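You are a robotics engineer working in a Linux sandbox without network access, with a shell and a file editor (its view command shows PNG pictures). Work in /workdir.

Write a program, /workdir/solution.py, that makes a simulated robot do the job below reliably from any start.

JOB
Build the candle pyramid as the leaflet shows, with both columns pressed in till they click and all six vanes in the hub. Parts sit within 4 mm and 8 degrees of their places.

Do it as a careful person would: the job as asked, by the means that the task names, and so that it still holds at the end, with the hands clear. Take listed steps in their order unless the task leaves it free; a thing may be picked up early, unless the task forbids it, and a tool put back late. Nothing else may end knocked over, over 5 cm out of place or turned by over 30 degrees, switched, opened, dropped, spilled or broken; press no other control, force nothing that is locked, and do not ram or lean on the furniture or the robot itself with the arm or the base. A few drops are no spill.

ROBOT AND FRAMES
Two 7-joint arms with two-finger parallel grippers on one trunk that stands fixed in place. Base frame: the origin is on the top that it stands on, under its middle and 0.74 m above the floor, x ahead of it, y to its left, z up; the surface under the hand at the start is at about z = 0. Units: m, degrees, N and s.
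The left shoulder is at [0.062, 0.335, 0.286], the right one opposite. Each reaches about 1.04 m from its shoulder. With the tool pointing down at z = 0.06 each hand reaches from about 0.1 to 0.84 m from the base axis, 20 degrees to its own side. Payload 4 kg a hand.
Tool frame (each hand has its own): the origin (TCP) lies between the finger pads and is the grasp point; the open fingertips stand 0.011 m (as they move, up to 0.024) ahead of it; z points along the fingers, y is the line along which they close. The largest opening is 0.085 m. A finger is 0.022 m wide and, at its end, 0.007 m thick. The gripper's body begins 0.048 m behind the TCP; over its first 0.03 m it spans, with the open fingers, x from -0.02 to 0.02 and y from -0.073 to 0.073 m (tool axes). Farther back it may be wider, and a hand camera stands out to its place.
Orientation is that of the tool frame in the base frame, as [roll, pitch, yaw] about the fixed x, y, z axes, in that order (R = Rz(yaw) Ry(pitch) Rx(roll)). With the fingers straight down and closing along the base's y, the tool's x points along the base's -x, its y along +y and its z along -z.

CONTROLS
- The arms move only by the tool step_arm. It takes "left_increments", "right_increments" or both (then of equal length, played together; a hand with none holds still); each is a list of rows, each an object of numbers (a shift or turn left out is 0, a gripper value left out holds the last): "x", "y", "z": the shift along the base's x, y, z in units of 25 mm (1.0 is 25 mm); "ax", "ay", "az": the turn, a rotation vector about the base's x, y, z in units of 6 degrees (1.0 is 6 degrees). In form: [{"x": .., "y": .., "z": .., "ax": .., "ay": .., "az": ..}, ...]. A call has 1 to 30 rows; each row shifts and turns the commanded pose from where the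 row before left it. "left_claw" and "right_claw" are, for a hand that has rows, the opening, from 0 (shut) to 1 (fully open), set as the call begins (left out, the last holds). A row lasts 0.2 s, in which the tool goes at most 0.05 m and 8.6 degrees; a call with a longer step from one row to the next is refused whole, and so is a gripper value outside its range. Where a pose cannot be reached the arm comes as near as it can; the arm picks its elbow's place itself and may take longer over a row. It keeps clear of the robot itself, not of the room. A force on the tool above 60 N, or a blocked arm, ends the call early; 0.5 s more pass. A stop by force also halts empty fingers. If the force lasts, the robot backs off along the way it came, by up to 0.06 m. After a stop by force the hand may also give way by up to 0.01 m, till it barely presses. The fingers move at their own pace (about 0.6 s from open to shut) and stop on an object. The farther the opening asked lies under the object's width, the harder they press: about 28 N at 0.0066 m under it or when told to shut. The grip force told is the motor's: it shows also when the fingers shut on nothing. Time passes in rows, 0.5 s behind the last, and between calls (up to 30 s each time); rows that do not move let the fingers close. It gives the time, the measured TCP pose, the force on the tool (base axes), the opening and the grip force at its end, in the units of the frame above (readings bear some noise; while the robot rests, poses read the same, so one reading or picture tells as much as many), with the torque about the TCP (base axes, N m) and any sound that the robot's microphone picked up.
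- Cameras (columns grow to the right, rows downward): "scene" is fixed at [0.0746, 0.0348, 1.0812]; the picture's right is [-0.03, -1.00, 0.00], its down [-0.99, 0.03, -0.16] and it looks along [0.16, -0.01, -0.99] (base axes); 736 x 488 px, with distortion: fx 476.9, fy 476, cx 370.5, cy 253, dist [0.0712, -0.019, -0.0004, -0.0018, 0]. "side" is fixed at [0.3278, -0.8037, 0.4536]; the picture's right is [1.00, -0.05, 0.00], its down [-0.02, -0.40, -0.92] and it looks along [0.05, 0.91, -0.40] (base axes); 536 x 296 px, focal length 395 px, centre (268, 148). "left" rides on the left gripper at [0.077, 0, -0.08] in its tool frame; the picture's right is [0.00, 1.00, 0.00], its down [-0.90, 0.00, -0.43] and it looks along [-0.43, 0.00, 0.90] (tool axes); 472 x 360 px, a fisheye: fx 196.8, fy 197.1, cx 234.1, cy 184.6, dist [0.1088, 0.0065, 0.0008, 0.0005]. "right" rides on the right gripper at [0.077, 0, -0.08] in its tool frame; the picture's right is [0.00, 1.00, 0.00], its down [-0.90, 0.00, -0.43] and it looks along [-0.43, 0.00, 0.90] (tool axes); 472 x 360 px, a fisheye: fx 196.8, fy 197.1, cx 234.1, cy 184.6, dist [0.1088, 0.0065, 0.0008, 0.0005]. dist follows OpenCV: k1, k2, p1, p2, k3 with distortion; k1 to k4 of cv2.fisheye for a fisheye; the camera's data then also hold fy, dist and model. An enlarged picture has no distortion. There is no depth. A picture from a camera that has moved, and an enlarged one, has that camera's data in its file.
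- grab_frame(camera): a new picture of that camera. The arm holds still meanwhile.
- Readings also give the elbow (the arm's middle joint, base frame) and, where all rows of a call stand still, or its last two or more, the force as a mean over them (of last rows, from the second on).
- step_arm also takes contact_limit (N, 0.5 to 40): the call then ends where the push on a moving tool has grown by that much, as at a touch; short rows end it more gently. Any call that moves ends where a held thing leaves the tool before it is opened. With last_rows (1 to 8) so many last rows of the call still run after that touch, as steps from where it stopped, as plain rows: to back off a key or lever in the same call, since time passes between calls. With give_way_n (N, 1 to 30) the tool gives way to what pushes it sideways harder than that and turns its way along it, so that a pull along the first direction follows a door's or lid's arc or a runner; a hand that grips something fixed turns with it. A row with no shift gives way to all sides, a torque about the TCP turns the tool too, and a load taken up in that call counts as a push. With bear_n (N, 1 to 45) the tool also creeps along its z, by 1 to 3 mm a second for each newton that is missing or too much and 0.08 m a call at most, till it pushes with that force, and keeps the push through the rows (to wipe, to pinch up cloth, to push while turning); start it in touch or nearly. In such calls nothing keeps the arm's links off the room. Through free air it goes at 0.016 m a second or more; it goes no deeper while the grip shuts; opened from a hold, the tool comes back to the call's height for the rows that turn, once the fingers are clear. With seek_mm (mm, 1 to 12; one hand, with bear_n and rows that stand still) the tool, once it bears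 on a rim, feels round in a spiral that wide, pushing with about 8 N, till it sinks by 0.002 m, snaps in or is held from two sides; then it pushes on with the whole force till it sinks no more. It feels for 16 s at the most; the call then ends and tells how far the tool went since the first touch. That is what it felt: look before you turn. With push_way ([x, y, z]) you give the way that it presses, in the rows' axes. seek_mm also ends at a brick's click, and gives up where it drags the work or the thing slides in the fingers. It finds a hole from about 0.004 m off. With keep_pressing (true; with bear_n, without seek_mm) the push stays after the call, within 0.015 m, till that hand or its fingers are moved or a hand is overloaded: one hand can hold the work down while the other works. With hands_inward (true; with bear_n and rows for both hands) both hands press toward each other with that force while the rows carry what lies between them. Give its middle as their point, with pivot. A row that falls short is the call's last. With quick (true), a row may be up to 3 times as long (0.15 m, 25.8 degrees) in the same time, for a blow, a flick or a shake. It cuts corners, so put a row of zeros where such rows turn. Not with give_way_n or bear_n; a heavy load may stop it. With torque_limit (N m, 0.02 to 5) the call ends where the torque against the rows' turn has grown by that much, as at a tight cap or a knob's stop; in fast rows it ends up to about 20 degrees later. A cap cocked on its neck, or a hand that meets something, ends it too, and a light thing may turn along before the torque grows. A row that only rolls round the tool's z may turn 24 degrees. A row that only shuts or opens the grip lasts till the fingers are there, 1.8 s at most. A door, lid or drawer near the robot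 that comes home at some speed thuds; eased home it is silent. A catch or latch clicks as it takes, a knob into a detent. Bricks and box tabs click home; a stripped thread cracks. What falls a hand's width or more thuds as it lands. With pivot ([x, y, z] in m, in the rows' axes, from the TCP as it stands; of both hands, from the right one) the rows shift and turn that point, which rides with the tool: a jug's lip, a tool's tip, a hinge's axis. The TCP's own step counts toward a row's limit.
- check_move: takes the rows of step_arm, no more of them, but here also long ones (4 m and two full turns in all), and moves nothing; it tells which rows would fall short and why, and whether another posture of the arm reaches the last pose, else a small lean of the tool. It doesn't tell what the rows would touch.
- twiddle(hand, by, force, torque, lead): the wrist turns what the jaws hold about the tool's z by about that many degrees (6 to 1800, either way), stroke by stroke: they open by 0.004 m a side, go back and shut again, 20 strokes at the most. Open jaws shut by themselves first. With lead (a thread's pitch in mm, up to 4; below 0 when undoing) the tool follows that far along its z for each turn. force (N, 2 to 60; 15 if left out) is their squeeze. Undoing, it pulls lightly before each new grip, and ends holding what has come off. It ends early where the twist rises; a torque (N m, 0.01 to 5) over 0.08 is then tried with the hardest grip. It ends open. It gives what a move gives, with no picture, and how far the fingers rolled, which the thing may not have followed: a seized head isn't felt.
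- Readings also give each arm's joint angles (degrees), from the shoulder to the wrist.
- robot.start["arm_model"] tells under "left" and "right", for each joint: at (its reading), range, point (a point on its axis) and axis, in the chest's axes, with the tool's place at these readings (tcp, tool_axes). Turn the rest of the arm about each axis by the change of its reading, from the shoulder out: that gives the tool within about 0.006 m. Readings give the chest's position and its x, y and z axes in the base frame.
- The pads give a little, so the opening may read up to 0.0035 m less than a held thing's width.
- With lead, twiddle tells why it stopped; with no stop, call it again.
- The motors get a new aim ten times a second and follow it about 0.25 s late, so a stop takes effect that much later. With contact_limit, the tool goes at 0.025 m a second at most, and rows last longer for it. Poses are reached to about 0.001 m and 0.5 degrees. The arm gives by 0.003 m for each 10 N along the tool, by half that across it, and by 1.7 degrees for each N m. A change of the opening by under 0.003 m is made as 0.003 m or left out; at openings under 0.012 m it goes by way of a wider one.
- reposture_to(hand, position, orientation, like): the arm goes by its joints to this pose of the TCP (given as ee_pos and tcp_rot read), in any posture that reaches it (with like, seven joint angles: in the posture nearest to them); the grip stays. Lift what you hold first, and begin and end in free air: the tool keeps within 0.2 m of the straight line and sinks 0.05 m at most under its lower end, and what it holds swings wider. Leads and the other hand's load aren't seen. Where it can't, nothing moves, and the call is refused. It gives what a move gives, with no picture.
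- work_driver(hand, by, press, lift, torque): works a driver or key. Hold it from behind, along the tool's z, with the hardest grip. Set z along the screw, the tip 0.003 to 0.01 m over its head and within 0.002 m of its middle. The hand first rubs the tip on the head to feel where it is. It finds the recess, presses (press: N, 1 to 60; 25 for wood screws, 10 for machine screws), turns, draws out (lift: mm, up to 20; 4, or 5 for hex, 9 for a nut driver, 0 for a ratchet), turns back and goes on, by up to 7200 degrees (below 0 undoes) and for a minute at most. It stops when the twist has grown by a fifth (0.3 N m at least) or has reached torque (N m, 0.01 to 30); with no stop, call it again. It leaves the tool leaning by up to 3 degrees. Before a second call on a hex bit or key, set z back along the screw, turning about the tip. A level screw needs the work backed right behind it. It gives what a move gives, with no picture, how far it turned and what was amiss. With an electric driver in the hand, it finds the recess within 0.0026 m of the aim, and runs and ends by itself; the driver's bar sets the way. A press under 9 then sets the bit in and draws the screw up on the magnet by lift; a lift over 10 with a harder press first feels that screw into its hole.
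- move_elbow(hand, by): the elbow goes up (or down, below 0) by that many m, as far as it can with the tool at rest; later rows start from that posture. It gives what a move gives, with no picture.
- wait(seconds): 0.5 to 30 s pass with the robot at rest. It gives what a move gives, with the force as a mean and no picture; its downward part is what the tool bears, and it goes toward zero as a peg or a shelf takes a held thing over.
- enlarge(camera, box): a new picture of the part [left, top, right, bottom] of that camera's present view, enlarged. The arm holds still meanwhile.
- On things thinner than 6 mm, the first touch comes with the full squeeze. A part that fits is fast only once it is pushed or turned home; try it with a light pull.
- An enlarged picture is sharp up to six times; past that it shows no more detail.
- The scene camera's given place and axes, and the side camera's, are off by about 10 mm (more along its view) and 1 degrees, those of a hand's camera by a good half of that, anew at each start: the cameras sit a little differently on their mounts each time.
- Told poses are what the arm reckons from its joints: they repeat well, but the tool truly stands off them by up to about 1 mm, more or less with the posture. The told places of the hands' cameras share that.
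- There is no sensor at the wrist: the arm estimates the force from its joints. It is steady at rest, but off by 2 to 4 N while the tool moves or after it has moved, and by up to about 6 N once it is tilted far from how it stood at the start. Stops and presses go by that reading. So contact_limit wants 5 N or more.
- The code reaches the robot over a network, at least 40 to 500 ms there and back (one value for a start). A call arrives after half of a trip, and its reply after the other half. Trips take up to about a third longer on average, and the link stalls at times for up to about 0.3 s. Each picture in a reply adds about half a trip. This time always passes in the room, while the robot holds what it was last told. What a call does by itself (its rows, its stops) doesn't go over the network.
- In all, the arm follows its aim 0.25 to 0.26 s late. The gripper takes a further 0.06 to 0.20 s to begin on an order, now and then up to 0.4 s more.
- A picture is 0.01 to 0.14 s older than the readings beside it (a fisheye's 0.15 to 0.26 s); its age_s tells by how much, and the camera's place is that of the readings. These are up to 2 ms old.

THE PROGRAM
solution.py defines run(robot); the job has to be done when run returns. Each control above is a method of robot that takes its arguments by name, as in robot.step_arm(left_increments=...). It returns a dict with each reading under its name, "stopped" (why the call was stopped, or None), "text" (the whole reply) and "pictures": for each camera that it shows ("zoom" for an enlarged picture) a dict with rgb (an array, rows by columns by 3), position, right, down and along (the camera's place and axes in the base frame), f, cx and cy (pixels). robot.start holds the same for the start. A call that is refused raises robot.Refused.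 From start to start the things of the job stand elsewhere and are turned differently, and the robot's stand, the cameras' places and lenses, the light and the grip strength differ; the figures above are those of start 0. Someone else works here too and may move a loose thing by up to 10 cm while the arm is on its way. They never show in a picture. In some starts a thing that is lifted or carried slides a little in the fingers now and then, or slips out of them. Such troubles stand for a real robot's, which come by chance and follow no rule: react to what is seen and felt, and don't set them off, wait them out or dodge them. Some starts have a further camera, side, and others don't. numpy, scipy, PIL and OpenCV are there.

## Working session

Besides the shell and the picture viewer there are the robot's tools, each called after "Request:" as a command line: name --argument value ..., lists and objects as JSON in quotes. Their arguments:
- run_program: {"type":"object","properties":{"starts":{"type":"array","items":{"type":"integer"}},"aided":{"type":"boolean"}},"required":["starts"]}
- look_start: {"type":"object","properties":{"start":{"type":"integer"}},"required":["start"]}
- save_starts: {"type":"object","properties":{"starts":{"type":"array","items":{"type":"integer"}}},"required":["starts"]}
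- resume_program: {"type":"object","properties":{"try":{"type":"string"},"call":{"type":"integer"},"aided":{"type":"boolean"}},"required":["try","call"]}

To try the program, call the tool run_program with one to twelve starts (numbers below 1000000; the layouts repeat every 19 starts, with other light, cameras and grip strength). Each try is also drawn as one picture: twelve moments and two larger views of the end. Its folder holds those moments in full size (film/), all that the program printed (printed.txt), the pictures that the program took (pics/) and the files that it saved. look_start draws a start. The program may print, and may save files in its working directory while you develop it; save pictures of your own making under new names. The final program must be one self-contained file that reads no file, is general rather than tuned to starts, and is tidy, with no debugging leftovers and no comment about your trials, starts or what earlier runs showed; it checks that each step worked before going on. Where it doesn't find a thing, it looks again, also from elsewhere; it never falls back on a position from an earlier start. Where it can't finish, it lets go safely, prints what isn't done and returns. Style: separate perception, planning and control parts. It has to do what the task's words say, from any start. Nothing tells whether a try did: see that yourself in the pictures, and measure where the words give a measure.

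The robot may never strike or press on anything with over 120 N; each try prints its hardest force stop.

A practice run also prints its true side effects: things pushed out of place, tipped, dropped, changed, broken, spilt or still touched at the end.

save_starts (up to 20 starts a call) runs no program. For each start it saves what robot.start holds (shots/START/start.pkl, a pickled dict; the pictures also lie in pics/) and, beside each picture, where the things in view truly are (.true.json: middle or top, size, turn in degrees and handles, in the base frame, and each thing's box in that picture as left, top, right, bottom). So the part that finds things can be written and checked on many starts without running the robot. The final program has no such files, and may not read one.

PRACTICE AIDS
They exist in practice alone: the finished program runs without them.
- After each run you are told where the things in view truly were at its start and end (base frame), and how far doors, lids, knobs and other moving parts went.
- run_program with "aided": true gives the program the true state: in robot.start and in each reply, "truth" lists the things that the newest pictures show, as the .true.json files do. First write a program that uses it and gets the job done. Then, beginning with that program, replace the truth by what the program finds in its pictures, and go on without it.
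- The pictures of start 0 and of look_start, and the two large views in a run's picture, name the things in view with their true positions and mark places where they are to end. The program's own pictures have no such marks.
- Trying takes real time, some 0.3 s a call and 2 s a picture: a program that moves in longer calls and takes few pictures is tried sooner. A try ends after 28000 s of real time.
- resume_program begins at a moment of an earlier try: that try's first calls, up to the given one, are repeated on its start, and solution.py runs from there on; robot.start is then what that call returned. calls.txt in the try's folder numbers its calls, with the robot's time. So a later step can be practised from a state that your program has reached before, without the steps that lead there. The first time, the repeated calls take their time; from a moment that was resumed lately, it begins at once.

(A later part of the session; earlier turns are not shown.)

```bash
cd /workdir && cat src/e_room.py src/f_find.py
```

```text
# ======================================================================================================================
# Perception 2: the room and what is known to stand in it
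# ======================================================================================================================

def walls_round(points):
    """The back wall and the left wall as (normal, offset), from points of the mat: they stand where it ends."""
    flat = points - points.mean(0)
    yaw = min(np.arange(-20, 20.1, 0.25), key=lambda a: np.ptp(flat @ turn(Z, a)[:, 0]) + (flat @ turn(Z, a)[:, 1]).max())
    return [(normal, (points @ normal).max()) for normal in turn(Z, yaw).T[:2]]


def find_walls(data):
    """The walls, from the green of the mat in a picture of the scene camera; None if there is too little of it."""
    rgb = cv2.GaussianBlur(data["rgb"], (0, 0), 1.2).astype(float) + 4
    green = (rgb[..., 1] > 1.08 * rgb[..., 0]) & (rgb[..., 1] > 1.03 * rgb[..., 2])
    green = ndimage.binary_opening(green, iterations=3)
    labels, _ = ndimage.label(green)
    pixels = np.argwhere(green & (np.bincount(labels.ravel())[labels] > 600))[::3, ::-1].astype(float)
    if len(pixels) < 2000:
        return None
    matrix = np.array([[data["f"], 0, data["cx"]], [0, data.get("fy", data["f"]), data["cy"]], [0, 0, 1]])
    flat = cv2.undistortPoints(pixels[:, None], matrix, np.array(data.get("dist", np.zeros(5)), float))[:, 0]
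    rays = np.column_stack([flat, np.ones(len(flat))]) @ np.array([data["right"], data["down"], data["along"]])
    return walls_round(data["position"] - rays * data["position"][2] / rays[:, 2:])


@dataclass(eq=False)
class Thing:
    """Something of the kit, where it was last seen."""

    kind: str
    pose: np.ndarray
    score: float = 0.0
    fitted: bool = False

    @property
    def shape(self):
        return SHAPES[self.kind]

    @property
    def middle(self):
        return carry(self.pose, self.shape.middle)

    @property
    def corners(self):
        return carry(self.pose, self.shape.corners)


class Room:
    """The walls, the camera's mast, the things of the kit, and the clutter that is none of these."""

    WALL_MARGIN, CLUTTER_RADIUS = 0.012, 0.003

    def __init__(self, walls):
        self.walls, self.things = walls, []
        x, y = (grid.ravel() for grid in np.meshgrid(np.arange(0, 0.75, 0.015), np.arange(0, 1.5, 0.015)))
        self.clutter = self.spot(x, y, np.clip(0.37 - x, 0.195, 0.28))

    def spot(self, from_back, from_left, height=0.0):
        """The place at some distances from the two walls."""
        (back, to_back), (left, to_left) = self.walls
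        return sum(np.multiply.outer(length, way) for length, way in
                   ((to_back - from_back, back), (to_left - from_left, left), (height, Z)))

    def all(self, kind):
        return [thing for thing in self.things if thing.kind == kind]

    def blockers(self, *but):
        return [(thing.shape, thing.pose) for thing in self.things if thing not in but]

    def clouds(self, *but):
        return [(MAST.skin, 0.015), (self.clutter, self.CLUTTER_RADIUS),
                *((carry(thing.pose, thing.shape.skin), 0.0) for thing in self.things if thing not in but)]

    def limits(self):
        return [(normal, offset - self.WALL_MARGIN) for normal, offset in self.walls]


# ======================================================================================================================
# Perception 3: finding the parts by their colours, and checking them by their edges
# ======================================================================================================================

COLOURS = ("mat", "wood", "brown", "red", "green", "white")


def ramp(value, low, high):
    return np.clip((value - low) / (high - low), 0, 1)


def mat_colour(pictures):
    """The mat's colour as one camera shows it."""
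    rgb = np.vstack([picture.smooth[::4, ::4].reshape(-1, 3) for picture in pictures]) / Picture.GRAIN
    green = (rgb[:, 1] > 1.03 * rgb[:, 0]) & (rgb[:, 1] > 1.06 * rgb[:, 2]) & (rgb[:, 1] > 50)
    return np.median(rgb[green], 0) if green.any() else np.array([128.0, 150.0, 123.0])


def colour_shares(rgb, mat):
    """How much some colours look like each of COLOURS, from 0 to 1."""
    clipped = ramp(rgb.max(-1), 236, 250)
    red, green, blue = np.moveaxis(rgb * (np.array([0.85, 1, 0.82]) / mat).astype(np.float32), -1, 0)
    top = np.maximum(np.maximum(red, green), blue) + 0.03
    warm, yellow = (red - green) / top, (green - blue) / top
    scarlet = ramp(warm, 0.14, 0.26) * ramp(yellow - 0.3 * warm, 0.06, 0.0)
    timber = ramp(warm, -0.03, 0.04) * ramp(warm + yellow, 0.12, 0.24) * (1 - scarlet)
    pale = ramp(yellow - warm + 0.3 * (top - 1.2), -0.04, 0.08)
    fir = ramp(warm, -0.22, -0.32)
    return np.stack([ramp(warm, -0.03, -0.08) * (1 - fir) * ramp(yellow, 0.02, 0.08) * (1 - clipped),
                     np.maximum(timber * pale, clipped * (1 - scarlet) * ramp(warm, 0.2, 0.12)),
                     timber * (1 - pale), scarlet, fir,
                     np.maximum(ramp(warm, -0.09, -0.04), clipped) * ramp(yellow + np.maximum(warm, 0), 0.26, 0.16)
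                     * ramp(top, 0.25, 0.45)], -1)


class Volume:
    """The colours that some pictures show, on average, through each cell of a box over the mat."""

    CELL, LEVEL = 2.5 * MM, 5 * MM

    def __init__(self, pictures, mats, low, high, top=0.135):
        self.low, self.count = np.array(low[:2]), np.ceil((np.array(high[:2]) - low[:2]) / self.CELL).astype(int)
        self.heights = np.arange(0, top, self.LEVEL)
        images = []
        for picture in pictures:
            shares = colour_shares(picture.smooth / np.float32(Picture.GRAIN), mats[picture.hand])
            clear = ~picture.covered()[..., None]
            images.append((np.dstack([shares, clear]) * clear * 255).astype(np.uint8))
        self.colours = np.zeros((len(self.heights), *self.count, len(COLOURS)), np.uint8)
        self.free, self.seen = (np.zeros(self.colours.shape[:3], bool) for _ in range(2))
        for level, height in enumerate(self.heights):
            total = np.zeros((*self.count, len(COLOURS) + 1), np.uint16)
            for picture, image in zip(pictures, images):
                flat = self._flatten(picture, image, height)
                total += flat
                self.free[level] |= flat[..., 0] > 200
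            self.seen[level] = total[..., -1] > 200
            self.colours[level] = total[..., :-1] * np.float32(255) / np.maximum(total[..., -1:], 300)

    def _flatten(self, picture, image, height):
        """An image of a picture, laid on the cells of one level."""
        cells = np.array([[0, self.CELL, self.low[0]], [self.CELL, 0, self.low[1]], [0, 0, height], [0, 0, 1]])
        lens = np.array([[picture.focal, 0, picture.centre[0]], [0, picture.focal, picture.centre[1]], [0, 0, 1]])
        return cv2.warpPerspective(image, lens @ through(picture.chain)[:3] @ cells, self.count[::-1].tolist(),
                                   flags=cv2.INTER_LINEAR | cv2.WARP_INVERSE_MAP)

    def places(self, cells, height=0.0):
        return np.column_stack([self.low + cells * self.CELL, np.broadcast_to(height, len(cells))])

    def share(self, cells, points, colours):
        """For each cell, how much some points round it show their colours."""
        steps = np.round(points / [self.CELL, self.CELL, self.LEVEL]).astype(int)
        x, y = (np.clip(cells[:, k, None] + steps[:, k], 0, self.count[k] - 1) for k in (0, 1))
        return self.colours[np.clip(steps[:, 2], 0, len(self.heights) - 1), x, y, colours] / np.float32(255)

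    def propose(self, kind, most):
        """The poses in which the colours best match a kind of part, as (match, pose)."""
        found = []
        for roll, pitch in RESTS[kind]:
            period = 360 if pitch % 180 else OUTLINE_PERIODS.get(kind, 1)
            for level in (0.0,) if kind in ("base", "holder", "rack") else (0.0, 0.009, 0.018):
                found += self._match(SHAPES[kind], resting(kind, roll, pitch, level), period, most, 1 - 3 * level)
        return sorted(found, key=lambda entry: -entry[0])

    def _match(self, shape, rest, period, most, worth):
        inner, outer, colours, weights = template(shape, rest)
        key = np.flatnonzero(weights == weights.max())
        anchor = key[norm(inner[key, :2]).argmin()]
        level = min(round(inner[anchor, 2] / self.LEVEL), len(self.heights) - 1)
        stride = 1 if shape.radius < 0.03 else 2 if shape.radius < 0.11 else 3
        marks = np.argwhere(self.colours[level, ::stride, ::stride, colours[anchor]] > 90) * stride
        best, yaws = np.zeros(self.count, np.float32), np.zeros(self.count, np.float32)
        for yaw in np.arange(0, period, 15 if shape.radius < 0.03 else 7.5):
            inside, outside = inner @ turn(Z, yaw).T, outer @ turn(Z, yaw).T
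            cells = np.clip(marks - np.round(inside[anchor, :2] / self.CELL).astype(int), 0, self.count - 1)
            cells = cells[self.share(cells, inside[::6], colours[::6]).mean(1) > 0.25]
            score = (self.share(cells, inside, colours) - 0.9 * self.share(cells, outside, colours)) @ weights
            better = score > best[tuple(cells.T)]
            best[tuple(cells[better].T)], yaws[tuple(cells[better].T)] = score[better], yaw
        peaks = np.argwhere((best > 0.2) & (best == ndimage.maximum_filter(best, 9)))
        peaks = peaks[np.argsort(-best[tuple(peaks.T)])[:most]]
        return [(worth * best[tuple(cell)], pose(place, turn(Z, yaws[tuple(cell)])) @ rest)
                for cell, place in zip(peaks, self.places(peaks))]

    def clutter(self, known):
        """Points on all that stands on the mat and is none of the known (shape, pose). Leaflets lean back."""
        taken = np.zeros(self.count, np.uint8)
        for shape, where in known:
            for solid in shape.solids:
                cells = (carry(where, solid.corners)[:, :2] - self.low) / self.CELL
                cv2.fillConvexPoly(taken, cv2.convexHull(cells[:, ::-1].round().astype(np.int32)), 1)
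        ground = ~self.free[0] & self.seen[0] & (ndimage.distance_transform_edt(1 - taken) * self.CELL > 0.008)
        ground = ndimage.binary_opening(ground, np.ones((3, 3)))
        paper = ndimage.uniform_filter(self.colours[0, ..., COLOURS.index("white")] / 255 * ground, 25) > 0.3
        paper = ndimage.binary_dilation(np.maximum.accumulate(paper, 0), iterations=8) & ground
        tallest = np.where(paper, np.minimum(2.1 * self.CELL * np.cumsum(paper, 0) + 0.012, 0.28), 0.13)
        carved = np.where(self.free.any(0), self.free.argmax(0) * self.LEVEL, 1.0)
        heights = ndimage.grey_opening(np.minimum(tallest, carved) * ground, 3)
        heights = ndimage.maximum_filter(heights, 2)[::2, ::2]
        full = heights[..., None] > np.arange(0, 0.29, self.LEVEL)
        cells = np.argwhere(full & ~ndimage.binary_erosion(full, border_value=1))
        return self.places(2 * cells[:, :2] - 0.5, (cells[:, 2] + 1) * self.LEVEL)


def template(shape, rest):
    """Points just inside and just outside a part's outline from above, with their colours and weights."""
    eye = carry(inverse(rest), 0.6 * Z)
    index, kinds = shape.candidates(eye)
    index = index[kinds == OUTLINE]
    index = index[::max(1, len(index) // 300)]
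    index = index[~shape.hides(eye, shape.points[index], -0.04 * MM)]
    points, outward = carry(rest, shape.points[index]), unit(shape.outward[index] @ rest[:3, :3].T * [1, 1, 0])
    depth = np.clip(0.07 * shape.radius, 2.5 * MM, 6 * MM)
    inner, outer, owners = points - depth * outward, points + 1.5 * depth * outward, shape.owner[index]
    keep = np.flatnonzero(~shape.hides(eye, carry(inverse(rest), outer * [1, 1, 0]), 0.5 * MM))
    keep = keep[::max(1, len(keep) // 36)]
    middles = carry(rest, [solid.middle for solid in shape.solids])
    inner, outer = np.vstack([inner[keep], middles]), np.vstack([outer[keep], outer[keep[np.arange(len(middles)) % len(keep)]]])
    names = [shape.solids[k].colour for k in [*owners[keep], *range(len(middles))]]
    usable = np.array([name in COLOURS for name in names]) & (inner[:, 2] < 0.135)
    colours = np.array([COLOURS.index(name) for name in itertools.compress(names, usable)])
    weights = 1 / np.sqrt(np.bincount(colours)[colours])
    return inner[usable], outer[usable], colours, weights / weights.sum()


def colour_support(sightings, mats):
    """How much the pictures show a shape's own colours just inside its outline."""
    shares = []
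    for sighting in (s for s in sightings if len(s.points)):
        picture, shape = sighting.picture, sighting.shape
        names = [shape.solids[k].colour for k in shape.owner[sighting.index]]
        use = (sighting.kinds == OUTLINE) & np.isin(names, COLOURS)
        if use.any():
            inside = sighting.pixels[use] - sighting.normals[use] * max(2.0, 1.3 * MM * picture.focal / sighting.depth)
            looks = colour_shares(picture.sample(inside[None])[0], mats[picture.hand])
            looks[:, 1:3] = np.maximum(looks[:, 1:3], 0.7 * looks[:, 2:0:-1])
            shares.append(looks[np.arange(use.sum()), [COLOURS.index(n) for n in itertools.compress(names, use)]])
    return float(np.concatenate(shares).mean()) if shares else 0.0


def best_spin(kind, guess, pictures, blockers):
    """A round part's pose, turned about its axis to where the pictures show its holes."""
    def agreement(angle):
        sightings = [Sighting(picture, SHAPES[kind], [guess @ spin(angle)], blockers) for picture in pictures]
        return sum(s.agreement(np.zeros((1, 2)))[0] * len(s.points) for s in sightings if s.trace() >= 12)
    return guess @ spin(max(np.arange(0, HOLE_PERIODS[kind], 4.0 if kind == "base" else 6.0), key=agreement))


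def examine(kind, guess, pictures, mats, blockers=(), shift=(5, 5, 3), twist=(8, 8, 10), reach=0.0, spun=False):
    """Fits a part to the pictures from a guess; its score tells how well edges and colours bear it out."""
    shape = SHAPES[kind]
    middle = Unknown(guess @ pose(shape.middle), shift, twist)
    sightings = [Sighting(picture, shape, [middle, pose(-shape.middle)], blockers) for picture in pictures
                 if picture.shows(picture.project(carry(guess, shape.middle)), -shape.radius * picture.focal)]
    sightings = sorted((s for s in sightings if s.trace() >= 12), key=lambda s: -len(s.points))[:5]
    if not sightings:
        return Thing(kind, guess)
    pictures = [s.picture for s in sightings]
    support = fit(sightings, [middle], reach, (7, 5, 3.5, 2.5))
    found = middle.value @ pose(-shape.middle)
    if kind in HOLE_PERIODS and not spun and support > 0.25:
        return examine(kind, best_spin(kind, found, pictures[:3], blockers), pictures, mats, blockers, shift, twist, spun=True)
    return Thing(kind, found, support * min(1.0, 0.2 + colour_support(sightings, mats)))


def overlap(one, other):
    """Whether two things can't both be where they are."""
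    if norm(one.middle - other.middle) > one.shape.radius + other.shape.radius:
        return False
    for a, b in ((one, other), (other, one)):
        points = carry(inverse(b.pose) @ a.pose, a.shape.skin[::max(1, len(a.shape.skin) // 200)])
        inside = sum((points @ s.planes[:, :3].T + s.planes[:, 3]).max(1) < 1.5 * MM for s in b.shape.solids) > 0
        if inside.mean() > 0.33:
            return True
    return False


def find_parts(volume, pictures, mats, wanted, known, least=0.42):
    """Up to so many things of each wanted kind that the pictures show besides the known ones."""
    found = []
    for kind, count in wanted.items():
        tried, others = [], known + [thing for thing in found if thing.score > 0.6]
        blockers = [(thing.shape, thing.pose) for thing in others]
        proposals = volume.propose(kind, count + 4)
        for match, guess in proposals:
            hunch = Thing(kind, guess)
            rivals = [(m, t) for m, t in tried if norm(t.middle - hunch.middle) < 0.02]
            sure = [t for _, t in tried if t.score > 0.7]
            if (len(rivals) >= 4 or any(match < 0.65 * m for m, _ in rivals) or len(tried) > 5 * count + 10
                    or (len(sure) >= 2 * count and match < 0.5 * proposals[0][0])
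                    or any(overlap(hunch, other) for other in others)):
                continue
            tried.append((match, examine(kind, guess, pictures, mats, blockers)))
        found += [thing for _, thing in tried if thing.score > least and -4 * MM < thing.corners[:, 2].min()]
    kept = []
    for thing in sorted(found, key=lambda t: -t.score):
        if sum(k.kind == thing.kind for k in kept) < wanted[thing.kind] and not any(overlap(thing, k) for k in known + kept):
            kept.append(thing)
    return kept


def calibrate(pictures, things):
    """Fits each hand's camera mount and each arm's offset to pictures of big things; mends the pictures' chains."""
    lenses = {hand: Unknown(inverse(MOUNT), 6, 0.7) for hand in HANDS}
    offsets = {hand: Unknown(np.eye(4), 0.7, 0.001) for hand in HANDS}
    places = [Unknown(thing.pose, (6, 6, 0.2), (0.03, 0.03, 4)) for thing in things]
    for picture in pictures:
        picture.chain = [picture.wobble, lenses[picture.hand], picture.chain[2], offsets[picture.hand]]
    sightings = [Sighting(picture, thing.shape, [place]) for picture in pictures for thing, place in zip(things, places)]
    sightings = [s for s in sightings if s.trace() > 60]
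    unknowns = [*lenses.values(), *offsets.values(), *places, *{s.picture.wobble: 0 for s in sightings}]
    fit(sightings, unknowns, 0.016, (7, 5, 4))
    support = fit(sightings, unknowns)
    for thing, place in zip(things, places):
        thing.pose = place.value
    return lenses, {hand: -offset.value[:3, 3] for hand, offset in offsets.items()}, support
```

```bash
cd /workdir && cat src/g_motion.py src/h_grasp.py src/i_control.py src/j_mover.py
```

```text
# ======================================================================================================================
# Planning 1: postures and ways of the arms
# ======================================================================================================================

SWINGS = np.arange(-70.0, 71.0, 10.0)
TRAVEL_HEIGHTS = (0.0, 0.13, 0.19, 0.25, 0.31, 0.37, 0.43)


class Arm:
    """Shoulder, elbow and wrist as a ball joint, a hinge and a ball joint."""

    GIRTHS = np.array([70, 60, 55, 55, 55, 60, 72, 60, 50, 48, 52, 62, 50]) * MM

    def __init__(self, model, chest):
        points, axes, frame = np.array(model["point"]), unit(model["axis"]), np.eye(4)
        straight = []
        for point, axis, at in zip(points, axes, model["at"]):
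            straight.append((carry(frame, point), frame[:3, :3] @ axis))
            rot = turn(axis, -at)
            frame = frame @ pose(point - rot @ point, rot)
        self.signs = np.array([np.sign(axis[2 if i % 2 == 0 else 1]) for i, (_, axis) in enumerate(straight)])
        heights = [point[2] for point, _ in straight]
        self.shoulder = np.array([straight[0][0][0], straight[0][0][1], heights[1]]) + chest
        self.upper, self.fore = heights[3] - heights[1], heights[5] - heights[3]
        self.hand = carry(frame, model["tcp"])[2] - heights[5]
        self.limits = np.array(model["range"])

    def _links(self, joints):
        """The tool's pose, the elbow, the wrist and the joints' axes."""
        rot, rots = np.eye(3), []
        for k, angle in enumerate(np.radians(joints * self.signs)):
            c, s = math.cos(angle), math.sin(angle)
            rot = rot @ ([[c, 0, s], [0, 1, 0], [-s, 0, c]] if k % 2 else [[c, -s, 0], [s, c, 0], [0, 0, 1]])
            rots.append(rot)
        elbow = self.shoulder + self.upper * rots[1][:, 2]
        wrist = elbow + self.fore * rots[3][:, 2]
        axes = np.array([r[:, 1 if k % 2 else 2] for k, r in enumerate(rots)]) * self.signs[:, None]
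        return pose(wrist + self.hand * rot[:, 2], rot * [-1, -1, 1]), elbow, wrist, axes

    def tool(self, joints):
        return self._links(joints)[0]

    def balls(self, joints):
        """The middles of the balls that stand for the links; GIRTHS are their radii."""
        tool, elbow, wrist, _ = self._links(joints)
        return np.vstack([np.linspace(self.shoulder, elbow, 7), np.linspace(elbow, wrist, 6)[1:],
                          wrist + 0.07 * tool[:3, 2]])

    def follow(self, joints, tools):
        """The postures that the least joint motion passes through, or None if the way can't be followed."""
        out = []
        for goal in tools:
            for _ in range(2):
                tool, elbow, wrist, axes = self._links(joints)
                levers = tool[:3, 3] - np.array([self.shoulder] * 3 + [elbow] + [wrist] * 3)
                error = np.concatenate([goal[:3, 3] - tool[:3, 3], np.cross(tool[:3, :3].T, goal[:3, :3].T).sum(0) / 2])
                rates = np.hstack([np.cross(axes, levers), axes])
                step = np.degrees(rates @ np.linalg.solve(rates.T @ rates + 1e-6 * np.eye(6), error))
                joints = joints + step
                if np.abs(step).max() > 16 or self.slack(joints) < -2:
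                    return None
            out.append(joints)
        return np.array(out)

    @staticmethod
    def _ball_joint(rots, flip):
        """The z, y, z angles of rotations, with the y angle of the given sign."""
        bend = flip * np.arccos(np.clip(rots[:, 2, 2], -1, 1))
        return np.degrees([np.arctan2(flip * rots[:, 1, 2], flip * rots[:, 0, 2]), bend,
                           np.arctan2(flip * rots[:, 2, 1], -flip * rots[:, 2, 0])]).T

    def postures(self, tool):
        """The joint angles [wrist flip, swing, joint] for a tool pose, or None; swing 0 has the elbow highest."""
        wrist = tool[:3, 3] - self.hand * tool[:3, 2]
        span = norm(wrist - self.shoulder)
        cos_bend = (span ** 2 - self.upper ** 2 - self.fore ** 2) / (2 * self.upper * self.fore)
        if abs(cos_bend) >= 0.97:
            return None
        way = (wrist - self.shoulder) / span
        up = unit(Z - way[2] * way)
        along = (span ** 2 + self.upper ** 2 - self.fore ** 2) / (2 * span)
        a = np.radians(SWINGS)[:, None]
        out = np.cos(a) * up + np.sin(a) * np.cross(way, up)
        elbows = self.shoulder + along * way + math.sqrt(self.upper ** 2 - along ** 2) * out
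        upper, fore, hinge = unit(elbows - self.shoulder), unit(wrist - elbows), np.cross(out, way)
        at_shoulder = np.stack([np.cross(hinge, upper), hinge, upper], 2)
        at_wrist = np.stack([np.cross(hinge, fore), hinge, fore], 1) @ (tool[:3, :3] * [-1, -1, 1])
        bend = np.full((len(SWINGS), 1), math.degrees(math.acos(cos_bend)))
        forward, backward = (self._ball_joint(at_shoulder, flip) for flip in (1, -1))
        first = np.where(np.abs(forward[:, 2:]) <= 90, forward, backward)
        return np.array([np.hstack([first, bend, self._ball_joint(at_wrist, flip)]) for flip in (1, -1)]) * self.signs

    def slack(self, joints):
        """How far the joint nearest to an end of its range is from it."""
        return np.minimum(joints - self.limits[:, 0], self.limits[:, 1] - joints).min(-1)


class Space:
    """What one arm has to keep clear of: the top, walls as (normal, offset), and clouds as (points, radius)."""

    def __init__(self, arm, joints, clouds, walls):
        self.arm, self.joints, self.walls = arm, joints, walls
        clouds = [(points, radius) for points, radius in clouds if len(points)]
        self.points = np.vstack([points for points, _ in clouds]).astype(np.float32)
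        self.radii = np.concatenate([np.broadcast_to(radius, len(points)) for points, radius in clouds])
        thick = self.radii > 0.02
        self.thick, self.thin = (self.points[thick], self.radii[thick]), cKDTree(self.points[~thick])
        own_foot = np.linspace(arm.shoulder * [1, 1, 0], arm.shoulder, 8)
        self.points = np.vstack([self.points, own_foot]).astype(np.float32)
        self.radii = np.concatenate([self.radii, np.full(len(own_foot), 0.06)])

    def _room_gap(self, points, radii=0.0):
        return min(np.min(offset - points @ normal - radii) for normal, offset in self.walls)

    def ball_gap(self, centres, radii):
        """How far some balls are from everything, up to 0.05 m."""
        thin = self.thin.query(centres, distance_upper_bound=np.max(radii) + 0.05)[0] - radii
        thick = (norm(centres[:, None] - self.thick[0]) - self.thick[1]).min(1) - radii
        return min(thin.min(), thick.min(), np.min(centres[:, 2] - radii), self._room_gap(centres, radii), 0.05)

    def arm_gap(self, joints):
        return self.ball_gap(self.arm.balls(joints)[3:], Arm.GIRTHS[3:])

    def hand_gap(self, tool, opening):
        """How far the hand is from everything, up to 0.03 m."""
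        blocks, corners = gripper_blocks(opening), carry(tool, gripper_shape(opening).corners)
        gap = min(corners[:, 2].min(), self._room_gap(corners), 0.03)
        local = (self.points - tool[:3, 3].astype(np.float32)) @ tool[:3, :3].astype(np.float32)
        local[:, 1] = np.abs(local[:, 1])
        beyond = np.maximum(np.maximum(np.abs(local[:, 0] - 0.022) - 0.077, local[:, 1] - 0.076), local[:, 2] - 0.025)
        near = np.flatnonzero(beyond - self.radii < gap)
        if len(near):
            outside = np.maximum(np.maximum(blocks[:, 0:6:2] - local[near, None], local[near, None] - blocks[:, 1:6:2]), 0)
            across = np.maximum(np.hypot(outside[..., 0], outside[..., 1]) - blocks[:, 6], 0)
            gap = min(gap, (np.hypot(across, outside[..., 2]).min(1) - self.radii[near]).min())
        return gap

    def gap(self, tool, opening, load):
        """How far the hand and its load, as points in the tool's frame, are from everything."""
        gap = self.hand_gap(tool, opening)
        return gap if load is None else min(gap, self.ball_gap(carry(tool, load), 0.0))

    def posture(self, tools):
        """The best posture for the first of some tool poses from which the others are reached, and its cost."""
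        postures = [self.arm.postures(tool) for tool in tools]
        if any(p is None for p in postures):
            return None, math.inf
        postures = np.array(postures)
        slack = self.arm.slack(postures).min(0)
        jump = np.abs(np.diff(postures[..., 3:], axis=0)).max((0, 3)) if len(tools) > 1 else 0
        travel = np.abs(postures[0] - self.joints).max(-1)
        cost = (0.2 * np.abs(SWINGS) + 0.1 * np.abs(postures[0, ..., 2]) + 1.5 * np.maximum(0, 25 - slack)
                + np.array([[0], [30]]) + 0.1 * travel + np.where((slack < 7) | (jump > 60), math.inf, 0))
        best = None, math.inf
        for flip, swing in list(zip(*np.unravel_index(np.argsort(cost, None), cost.shape)))[:12]:
            if cost[flip, swing] >= best[1]:
                break
            gap = min(self.arm_gap(joints) for joints in postures[:, flip, swing])
            total = cost[flip, swing] + 500 * (0.05 - gap)
            if gap > 0.02 and total < best[1]:
                best = postures[0, flip, swing], total
        return best

    def trace(self, joints, stops):
        """The postures along straight moves through some tool poses, or None if the arm can't make them safely."""
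        poses = [self.arm.tool(joints)] + list(stops)
        path = self.arm.follow(joints, [tool for a, b in zip(poses, poses[1:]) for tool in line(a, b)])
        if path is None or self.arm.slack(path).min() < min(4, self.arm.slack(joints) - 0.5):
            return None
        least = min(0.008, self.arm_gap(joints) - 0.002)
        return path if all(self.arm_gap(posture) >= least for posture in path[::-2]) else None

    def free(self, tools, opening, load, margin):
        return all(self.gap(tool, opening, load) >= margin for tool in tools)

    def _swing(self, start, end, opening, load):
        """The postures in which a move by the joints is made, leg by leg, or None if it isn't free."""
        path = np.linspace(start, end, 2 + int(np.abs(end - start).sum() / 4))
        tools = [self.arm.tool(joints) for joints in path]
        tilts = [180 - lean(tool) for tool in tools]
        if load is not None and max(tilts) > max(tilts[0], tilts[-1]) + 15:
            return None
        least = min(0.01, self.arm_gap(start) - 0.002)
        if any(self.arm_gap(joints) < least for joints in path) or not self.free(tools, opening, load, 0.027):
            return None
        return self._legs(path, np.array([tool[:3, 3] for tool in tools]))

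    def _legs(self, path, places):
        """Splits a path till the tool keeps near the straight line of each leg."""
        chord = np.linspace(places[0], places[-1], len(places))
        if norm(places - chord).max() < 0.15 and places[:, 2].min() > chord[:, 2].min() - 0.035:
            return [path[-1]]
        half = len(path) // 2
        return self._legs(path[:half + 1], places[:half + 1]) + self._legs(path[half:], places[half:])

    def route(self, stops, opening, load=None):
        """Steps that bring the tool to the first stop, in a posture that reaches the others; None if there are none.

        A step is a tool pose to go to in a straight line, or a posture to go to by the joints.
        """
        here, straight, ends = self.arm.tool(self.joints), None, []
        best, _ = self.posture(stops)
        if best is None:
            return None
        lowest = min(here[2, 3], stops[0][2, 3])
        for height in (h for h in TRAVEL_HEIGHTS if not 0 < h <= lowest):
            start, end = raised(here, height), raised(stops[0], height)
            least = min(0.003, self.gap(here, opening, load) - MM, self.gap(stops[0], opening, load) - MM)
            rise = self.trace(self.joints, [start])
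            if rise is None:
                start = shifted(start, 0.08 * unit((self.arm.shoulder - here[:3, 3]) * [1, 1, 0]))
                rise = self.trace(self.joints, [start])
            if rise is None or not self.free(line(here, start) + line(stops[0], end), opening, load, least):
                continue
            for way, posture in self._straight_ways(rise[-1], start, end, stops, opening, load):
                straight = straight or way
                if norm(self.arm.balls(posture) - self.arm.balls(best)).max() < 0.1:
                    return way
            posture, _ = self.posture([end, *stops])
            if posture is not None and self.trace(posture, stops) is not None:
                ends.append((start, rise[-1], posture))
                legs = self._swing(rise[-1], posture, opening, load)
                if legs:
                    return [start, *legs, stops[0]]
        if straight or not ends:
            return straight
        return self._detour(ends[-2:], stops[0], opening, load)

    def _straight_ways(self, joints, start, end, stops, opening, load):
        """Free routes of straight moves, with the hand turning the short way or the long way, and their last postures."""
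        margin = min(0.015, 0.2 * norm(start[:3, 3] - end[:3, 3]) + 0.03 * norm(difference(start, end)[3:]))
        middle = between(start, end, 0.5)
        for vias in ([], [pose(middle[:3, 3], turn(Z, 180) @ middle[:3, :3])]):
            way = [start, *vias, end]
            path = self.trace(joints, [*way[1:], stops[0]])
            if path is None or self.arm.slack(path).min() < min(8, self.arm.slack(joints) - 0.5):
                continue
            tools = [tool for a, b in zip(way, way[1:]) for tool in line(a, b)]
            if self.trace(path[-1], stops) is not None and self.free(tools, opening, load, margin):
                yield [*way, stops[0]], path[-1]

    def _detour(self, ends, stop, opening, load):
        """A route by way of one more posture, for one of some (tool pose, first posture, last posture)."""
        chance = np.random.default_rng(0)
        for attempt in range(80):
            start, first, last = ends[attempt % len(ends)]
            halfway = first + chance.uniform(0.2, 0.8) * (last - first)
            tool = raised(shifted(self.arm.tool(halfway), chance.normal(0, 0.02 + attempt * 0.0015, 3)), start[2, 3])
            postures = self.arm.postures(tool)
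            via = None if postures is None else postures[0, chance.integers(2, len(SWINGS) - 2)]
            if via is not None and self.arm.slack(via) > 8 and np.abs(via - halfway).max() < 110:
                out = self._swing(first, via, opening, load)
                back = out and self._swing(via, last, opening, load)
                if back:
                    return [start, *out, *back, stop]
        return None


# ======================================================================================================================
# Planning 2: views, grasps and places
# ======================================================================================================================

def view_pose(target, side, elevation, distance):
    """The tool pose whose camera looks at a target from a heading and an elevation, past the fingers."""
    rot = hand_turn(side, 64.5 + 16 - elevation)
    return pose(target + turn(Z, side) @ turn(Y, -elevation) @ X * distance - rot @ MOUNT[:3, 3], rot)


def views_about(side, elevation, distance, sides=(0, 20, -20, 45, -45, 75, -75)):
    """A view and those near it, as (heading, elevation, distance, cost)."""
    return [(side + a, elevation + b, distance + c, 0.7 * abs(a) + 1.5 * abs(b) + 300 * abs(c))
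            for a in sides for b in (0, -12, 12) for c in (0, -0.05, 0.05)]


# ======================================================================================================================
# Control: the robot's calls
# ======================================================================================================================

class Setback(Exception):
    """A step didn't work out; it may be tried anew."""


class Rig:
    """The two arms and their cameras."""

    def __init__(self, robot):
        start = robot.start
        self.robot, self.readings = robot, dict(start)
        self.arms = {hand: Arm(start["arm_model"][hand], np.array(start["chest position"])) for hand in HANDS}
        self.lenses = {hand: inverse(MOUNT) for hand in HANDS}
        self.offsets = {hand: np.zeros(3) for hand in HANDS}

    def call(self, name, **arguments):
        try:
            reply = getattr(self.robot, name)(**arguments)
        except self.robot.Refused as refusal:
            raise Setback(f"{name} was refused: {refusal}") from refusal
        self.readings.update(reply)
        return reply

    def tool(self, hand):
        rot = Rotation.from_euler("xyz", self.readings[hand + "_tcp_rot"], degrees=True).as_matrix()
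        return pose(self.readings[hand + "_ee_pos"] + self.offsets[hand], rot)

    def joints(self, hand):
        return np.array(self.readings[hand + "_joint angles"], float)

    def opening(self, hand):
        return float(np.clip(self.readings[hand + "_opening"], 0, WIDEST))

    def force(self, hand):
        return np.array(self.readings[hand + "_wrist_force"])

    def camera(self, hand, tool=None):
        return (self.tool(hand) if tool is None else tool) @ inverse(self.lenses[hand])

    @staticmethod
    def _rows(start, end, step):
        """Rows for a straight move that begins and ends gently; step is the longest shift of a row."""
        shift, twist = end[:3, 3] - start[:3, 3], rotation_vector(end[:3, :3] @ start[:3, :3].T)
        length = max(norm(shift) / step, norm(twist) / min(8.0, 2 + 180 * step))
        if length < 1e-3:
            return []
        for count in itertools.count(1):
            shares = np.minimum(np.minimum(np.arange(count) + 1, count - np.arange(count)) / 2.5, 1)
            if shares.sum() >= length:
                whole = np.concatenate([shift / 0.025, twist / 6])
                return [dict(zip(("x", "y", "z", "ax", "ay", "az"), (share * whole).tolist()))
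                        for share in shares / shares.sum()]

    def glide(self, hand, stops, step=0.04, opening=None, **options):
        """Moves in straight lines through some tool poses; gives the reason if the move was stopped."""
        poses = [self.tool(hand), *stops]
        rows = [row for a, b in zip(poses, poses[1:]) for row in self._rows(a, b, step)] + [{}]
        if opening is not None:
            options[hand + "_claw"] = float(np.clip(opening / WIDEST, 0, 1))
        for first in range(0, len(rows), 30):
            stopped = self.call("step_arm", **{hand + "_increments": rows[first:first + 30]}, **options)["stopped"]
            if stopped:
                return stopped
        return None

    def set_fingers(self, hand, opening):
        self.glide(hand, [], opening=opening)
        return self.opening(hand)

    def take_route(self, hand, steps, step=0.04):
        """Follows the steps of a route and checks that the tool got there."""
        for straight, group in itertools.groupby(steps, lambda s: s.ndim == 2):
            for stops in [list(group)] if straight else group:
                goal = stops[-1] if straight else self.arms[hand].tool(stops)
                stopped = self.glide(hand, stops, step) if straight else self.call(
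                    "reposture_to", hand=hand, position=goal[:3, 3].tolist(), like=stops.tolist(),
                    orientation=Rotation.from_matrix(goal[:3, :3]).as_euler("xyz", degrees=True).tolist())["stopped"]
                miss = difference(goal, self.tool(hand))
                if stopped or norm(miss[:3]) > 0.006 or norm(miss[3:]) > math.radians(3):
                    raise Setback(f"the {hand} hand didn't arrive: {stopped or 'it fell short'}")

    def picture(self, hand, box, shift=0.25, twist=0.04):
        """An enlarged picture; its camera may be off by about that shift in mm and that twist."""
        data = self.call("enlarge", camera=hand, box=[int(round(side)) for side in box])["pictures"]["zoom"]
        chain = [Unknown(np.eye(4), shift, twist), self.lenses[hand], inverse(self.tool(hand))]
        return Picture(data, chain, hand, self.cover(hand))

    def cover(self, hand):
        """The parts of the robot that may stand in the view of a hand's camera, as (shape, pose)."""
        other = other_hand(hand)
        return [(gripper_shape(self.opening(hand), False), self.tool(hand)), (MAST, np.eye(4)),
                (gripper_shape(self.opening(other)), self.tool(other)),
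                *((BALL, pose(at)) for at in self.arms[other].balls(self.joints(other))),
                *((PILLAR, pose(arm.shoulder * [1, 1, 0])) for arm in self.arms.values())]

    def picture_of(self, hand, points, margin, **doubt):
        """An enlarged picture that shows some points with a margin round them."""
        seen = carry(inverse(self.camera(hand)), points)
        pixels = fisheye_pixels(seen)
        pad = margin * FISHEYE["focal"][0] / norm(seen).min()
        middle = np.clip((pixels.min(0) + pixels.max(0)) / 2, 60, FISHEYE["size"] - 50)
        half = np.clip((pixels.max(0) - pixels.min(0)) / 2 + pad, 36, 125)
        half = np.maximum(half, 0.75 * half.max())
        low, high = np.maximum(middle - half, [30, 0]), np.minimum(middle + half, FISHEYE["size"] - [30, 0])
        return self.picture(hand, [*low, *high], **doubt)


class Mover:
    """Brings the hands to poses by planned routes, and points their cameras."""

    def __init__(self, rig, room):
        self.rig, self.room = rig, room
        self.loads = {hand: None for hand in HANDS}

    def body(self, hand):
        """An arm with its hand and load, as clouds."""
        rig, tool = self.rig, self.rig.tool(hand)
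        arm, load = rig.arms[hand], self.loads[hand]
        return [(arm.balls(rig.joints(hand)), Arm.GIRTHS + 0.02),
                (carry(tool, gripper_shape(rig.opening(hand)).skin), 0.012),
                *([] if load is None else [(carry(tool, load), 0.005)])]

    def space(self, hand, but=(), alone=False):
        """What a hand has to keep clear of, leaving out some things; alone leaves out the other arm."""
        other = self.rig.arms[other_hand(hand)]
        clouds = self.room.clouds(*but) + [(np.linspace(other.shoulder * [1, 1, 0], other.shoulder, 8), 0.07)]
        clouds += [] if alone else self.body(other_hand(hand))
        return Space(self.rig.arms[hand], self.rig.joints(hand), clouds, self.room.limits())

    def _try_route(self, hand, stops, opening, but):
        space, load = self.space(hand, but), self.loads[hand]
        span = max(self.rig.opening(hand), opening or 0)
        alone = self.space(hand, but, alone=True)
        if any(space.hand_gap(stop, span) < min(0.01, alone.hand_gap(stop, span)) for stop in stops):
            return False
        route = space.route(stops, span, load)
        if route:
            self.rig.take_route(hand, route, 0.04 if load is None else 0.028)
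        return bool(route)

    def go(self, hand, stops, opening=None, but=(), may_park=True):
        """Goes to the first stop, so that the others can be reached from there; the other arm makes way if it must."""
        if not self._try_route(hand, stops, opening, but):
            if not (may_park and self.park(other_hand(hand)) and self._try_route(hand, stops, opening, but)):
                raise Setback(f"the {hand} hand found no free way")

    def park(self, hand):
        """Takes a hand up and out to its own side."""
        side = heading(self.rig.tool(hand)[:3, 0])
        across = (0.16, 0.24) if hand == "left" else (1.15, 1.05)
        space = self.space(hand)
        tools = [pose(self.room.spot(back, left, 0.36), hand_turn(way))
                 for left in across for back in (0.33, 0.42) for way in (side, 0, 180, 90, -90)]
        for tool in sorted(tools, key=lambda t: space.posture([t])[1] + 0.1 * abs(wrap(heading(t[:3, 0]) - side)))[:8]:
            if space.hand_gap(tool, WIDEST) > 0.025 and self._try_route(hand, [tool], None, ()):
                return True
        return False

    def aim(self, hand, target, views):
        """Points a camera at a target from the best that can be reached of some (heading, elevation, distance, cost)."""
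        for alone in (False, True):
            space, options = self.space(hand, alone=alone), []
            for side, elevation, distance, cost in views:
                tool = view_pose(target, side, elevation, distance)
                if space.hand_gap(tool, self.rig.opening(hand)) > 0.025:
                    options.append((cost + space.posture([tool])[1], len(options), tool))
            for cost, _, tool in sorted(options)[:4]:
                if cost < math.inf and self._try_route(hand, [tool], None, ()):
                    return True
            if alone or self.loads[other_hand(hand)] is not None or not self.park(other_hand(hand)):
                return False
```

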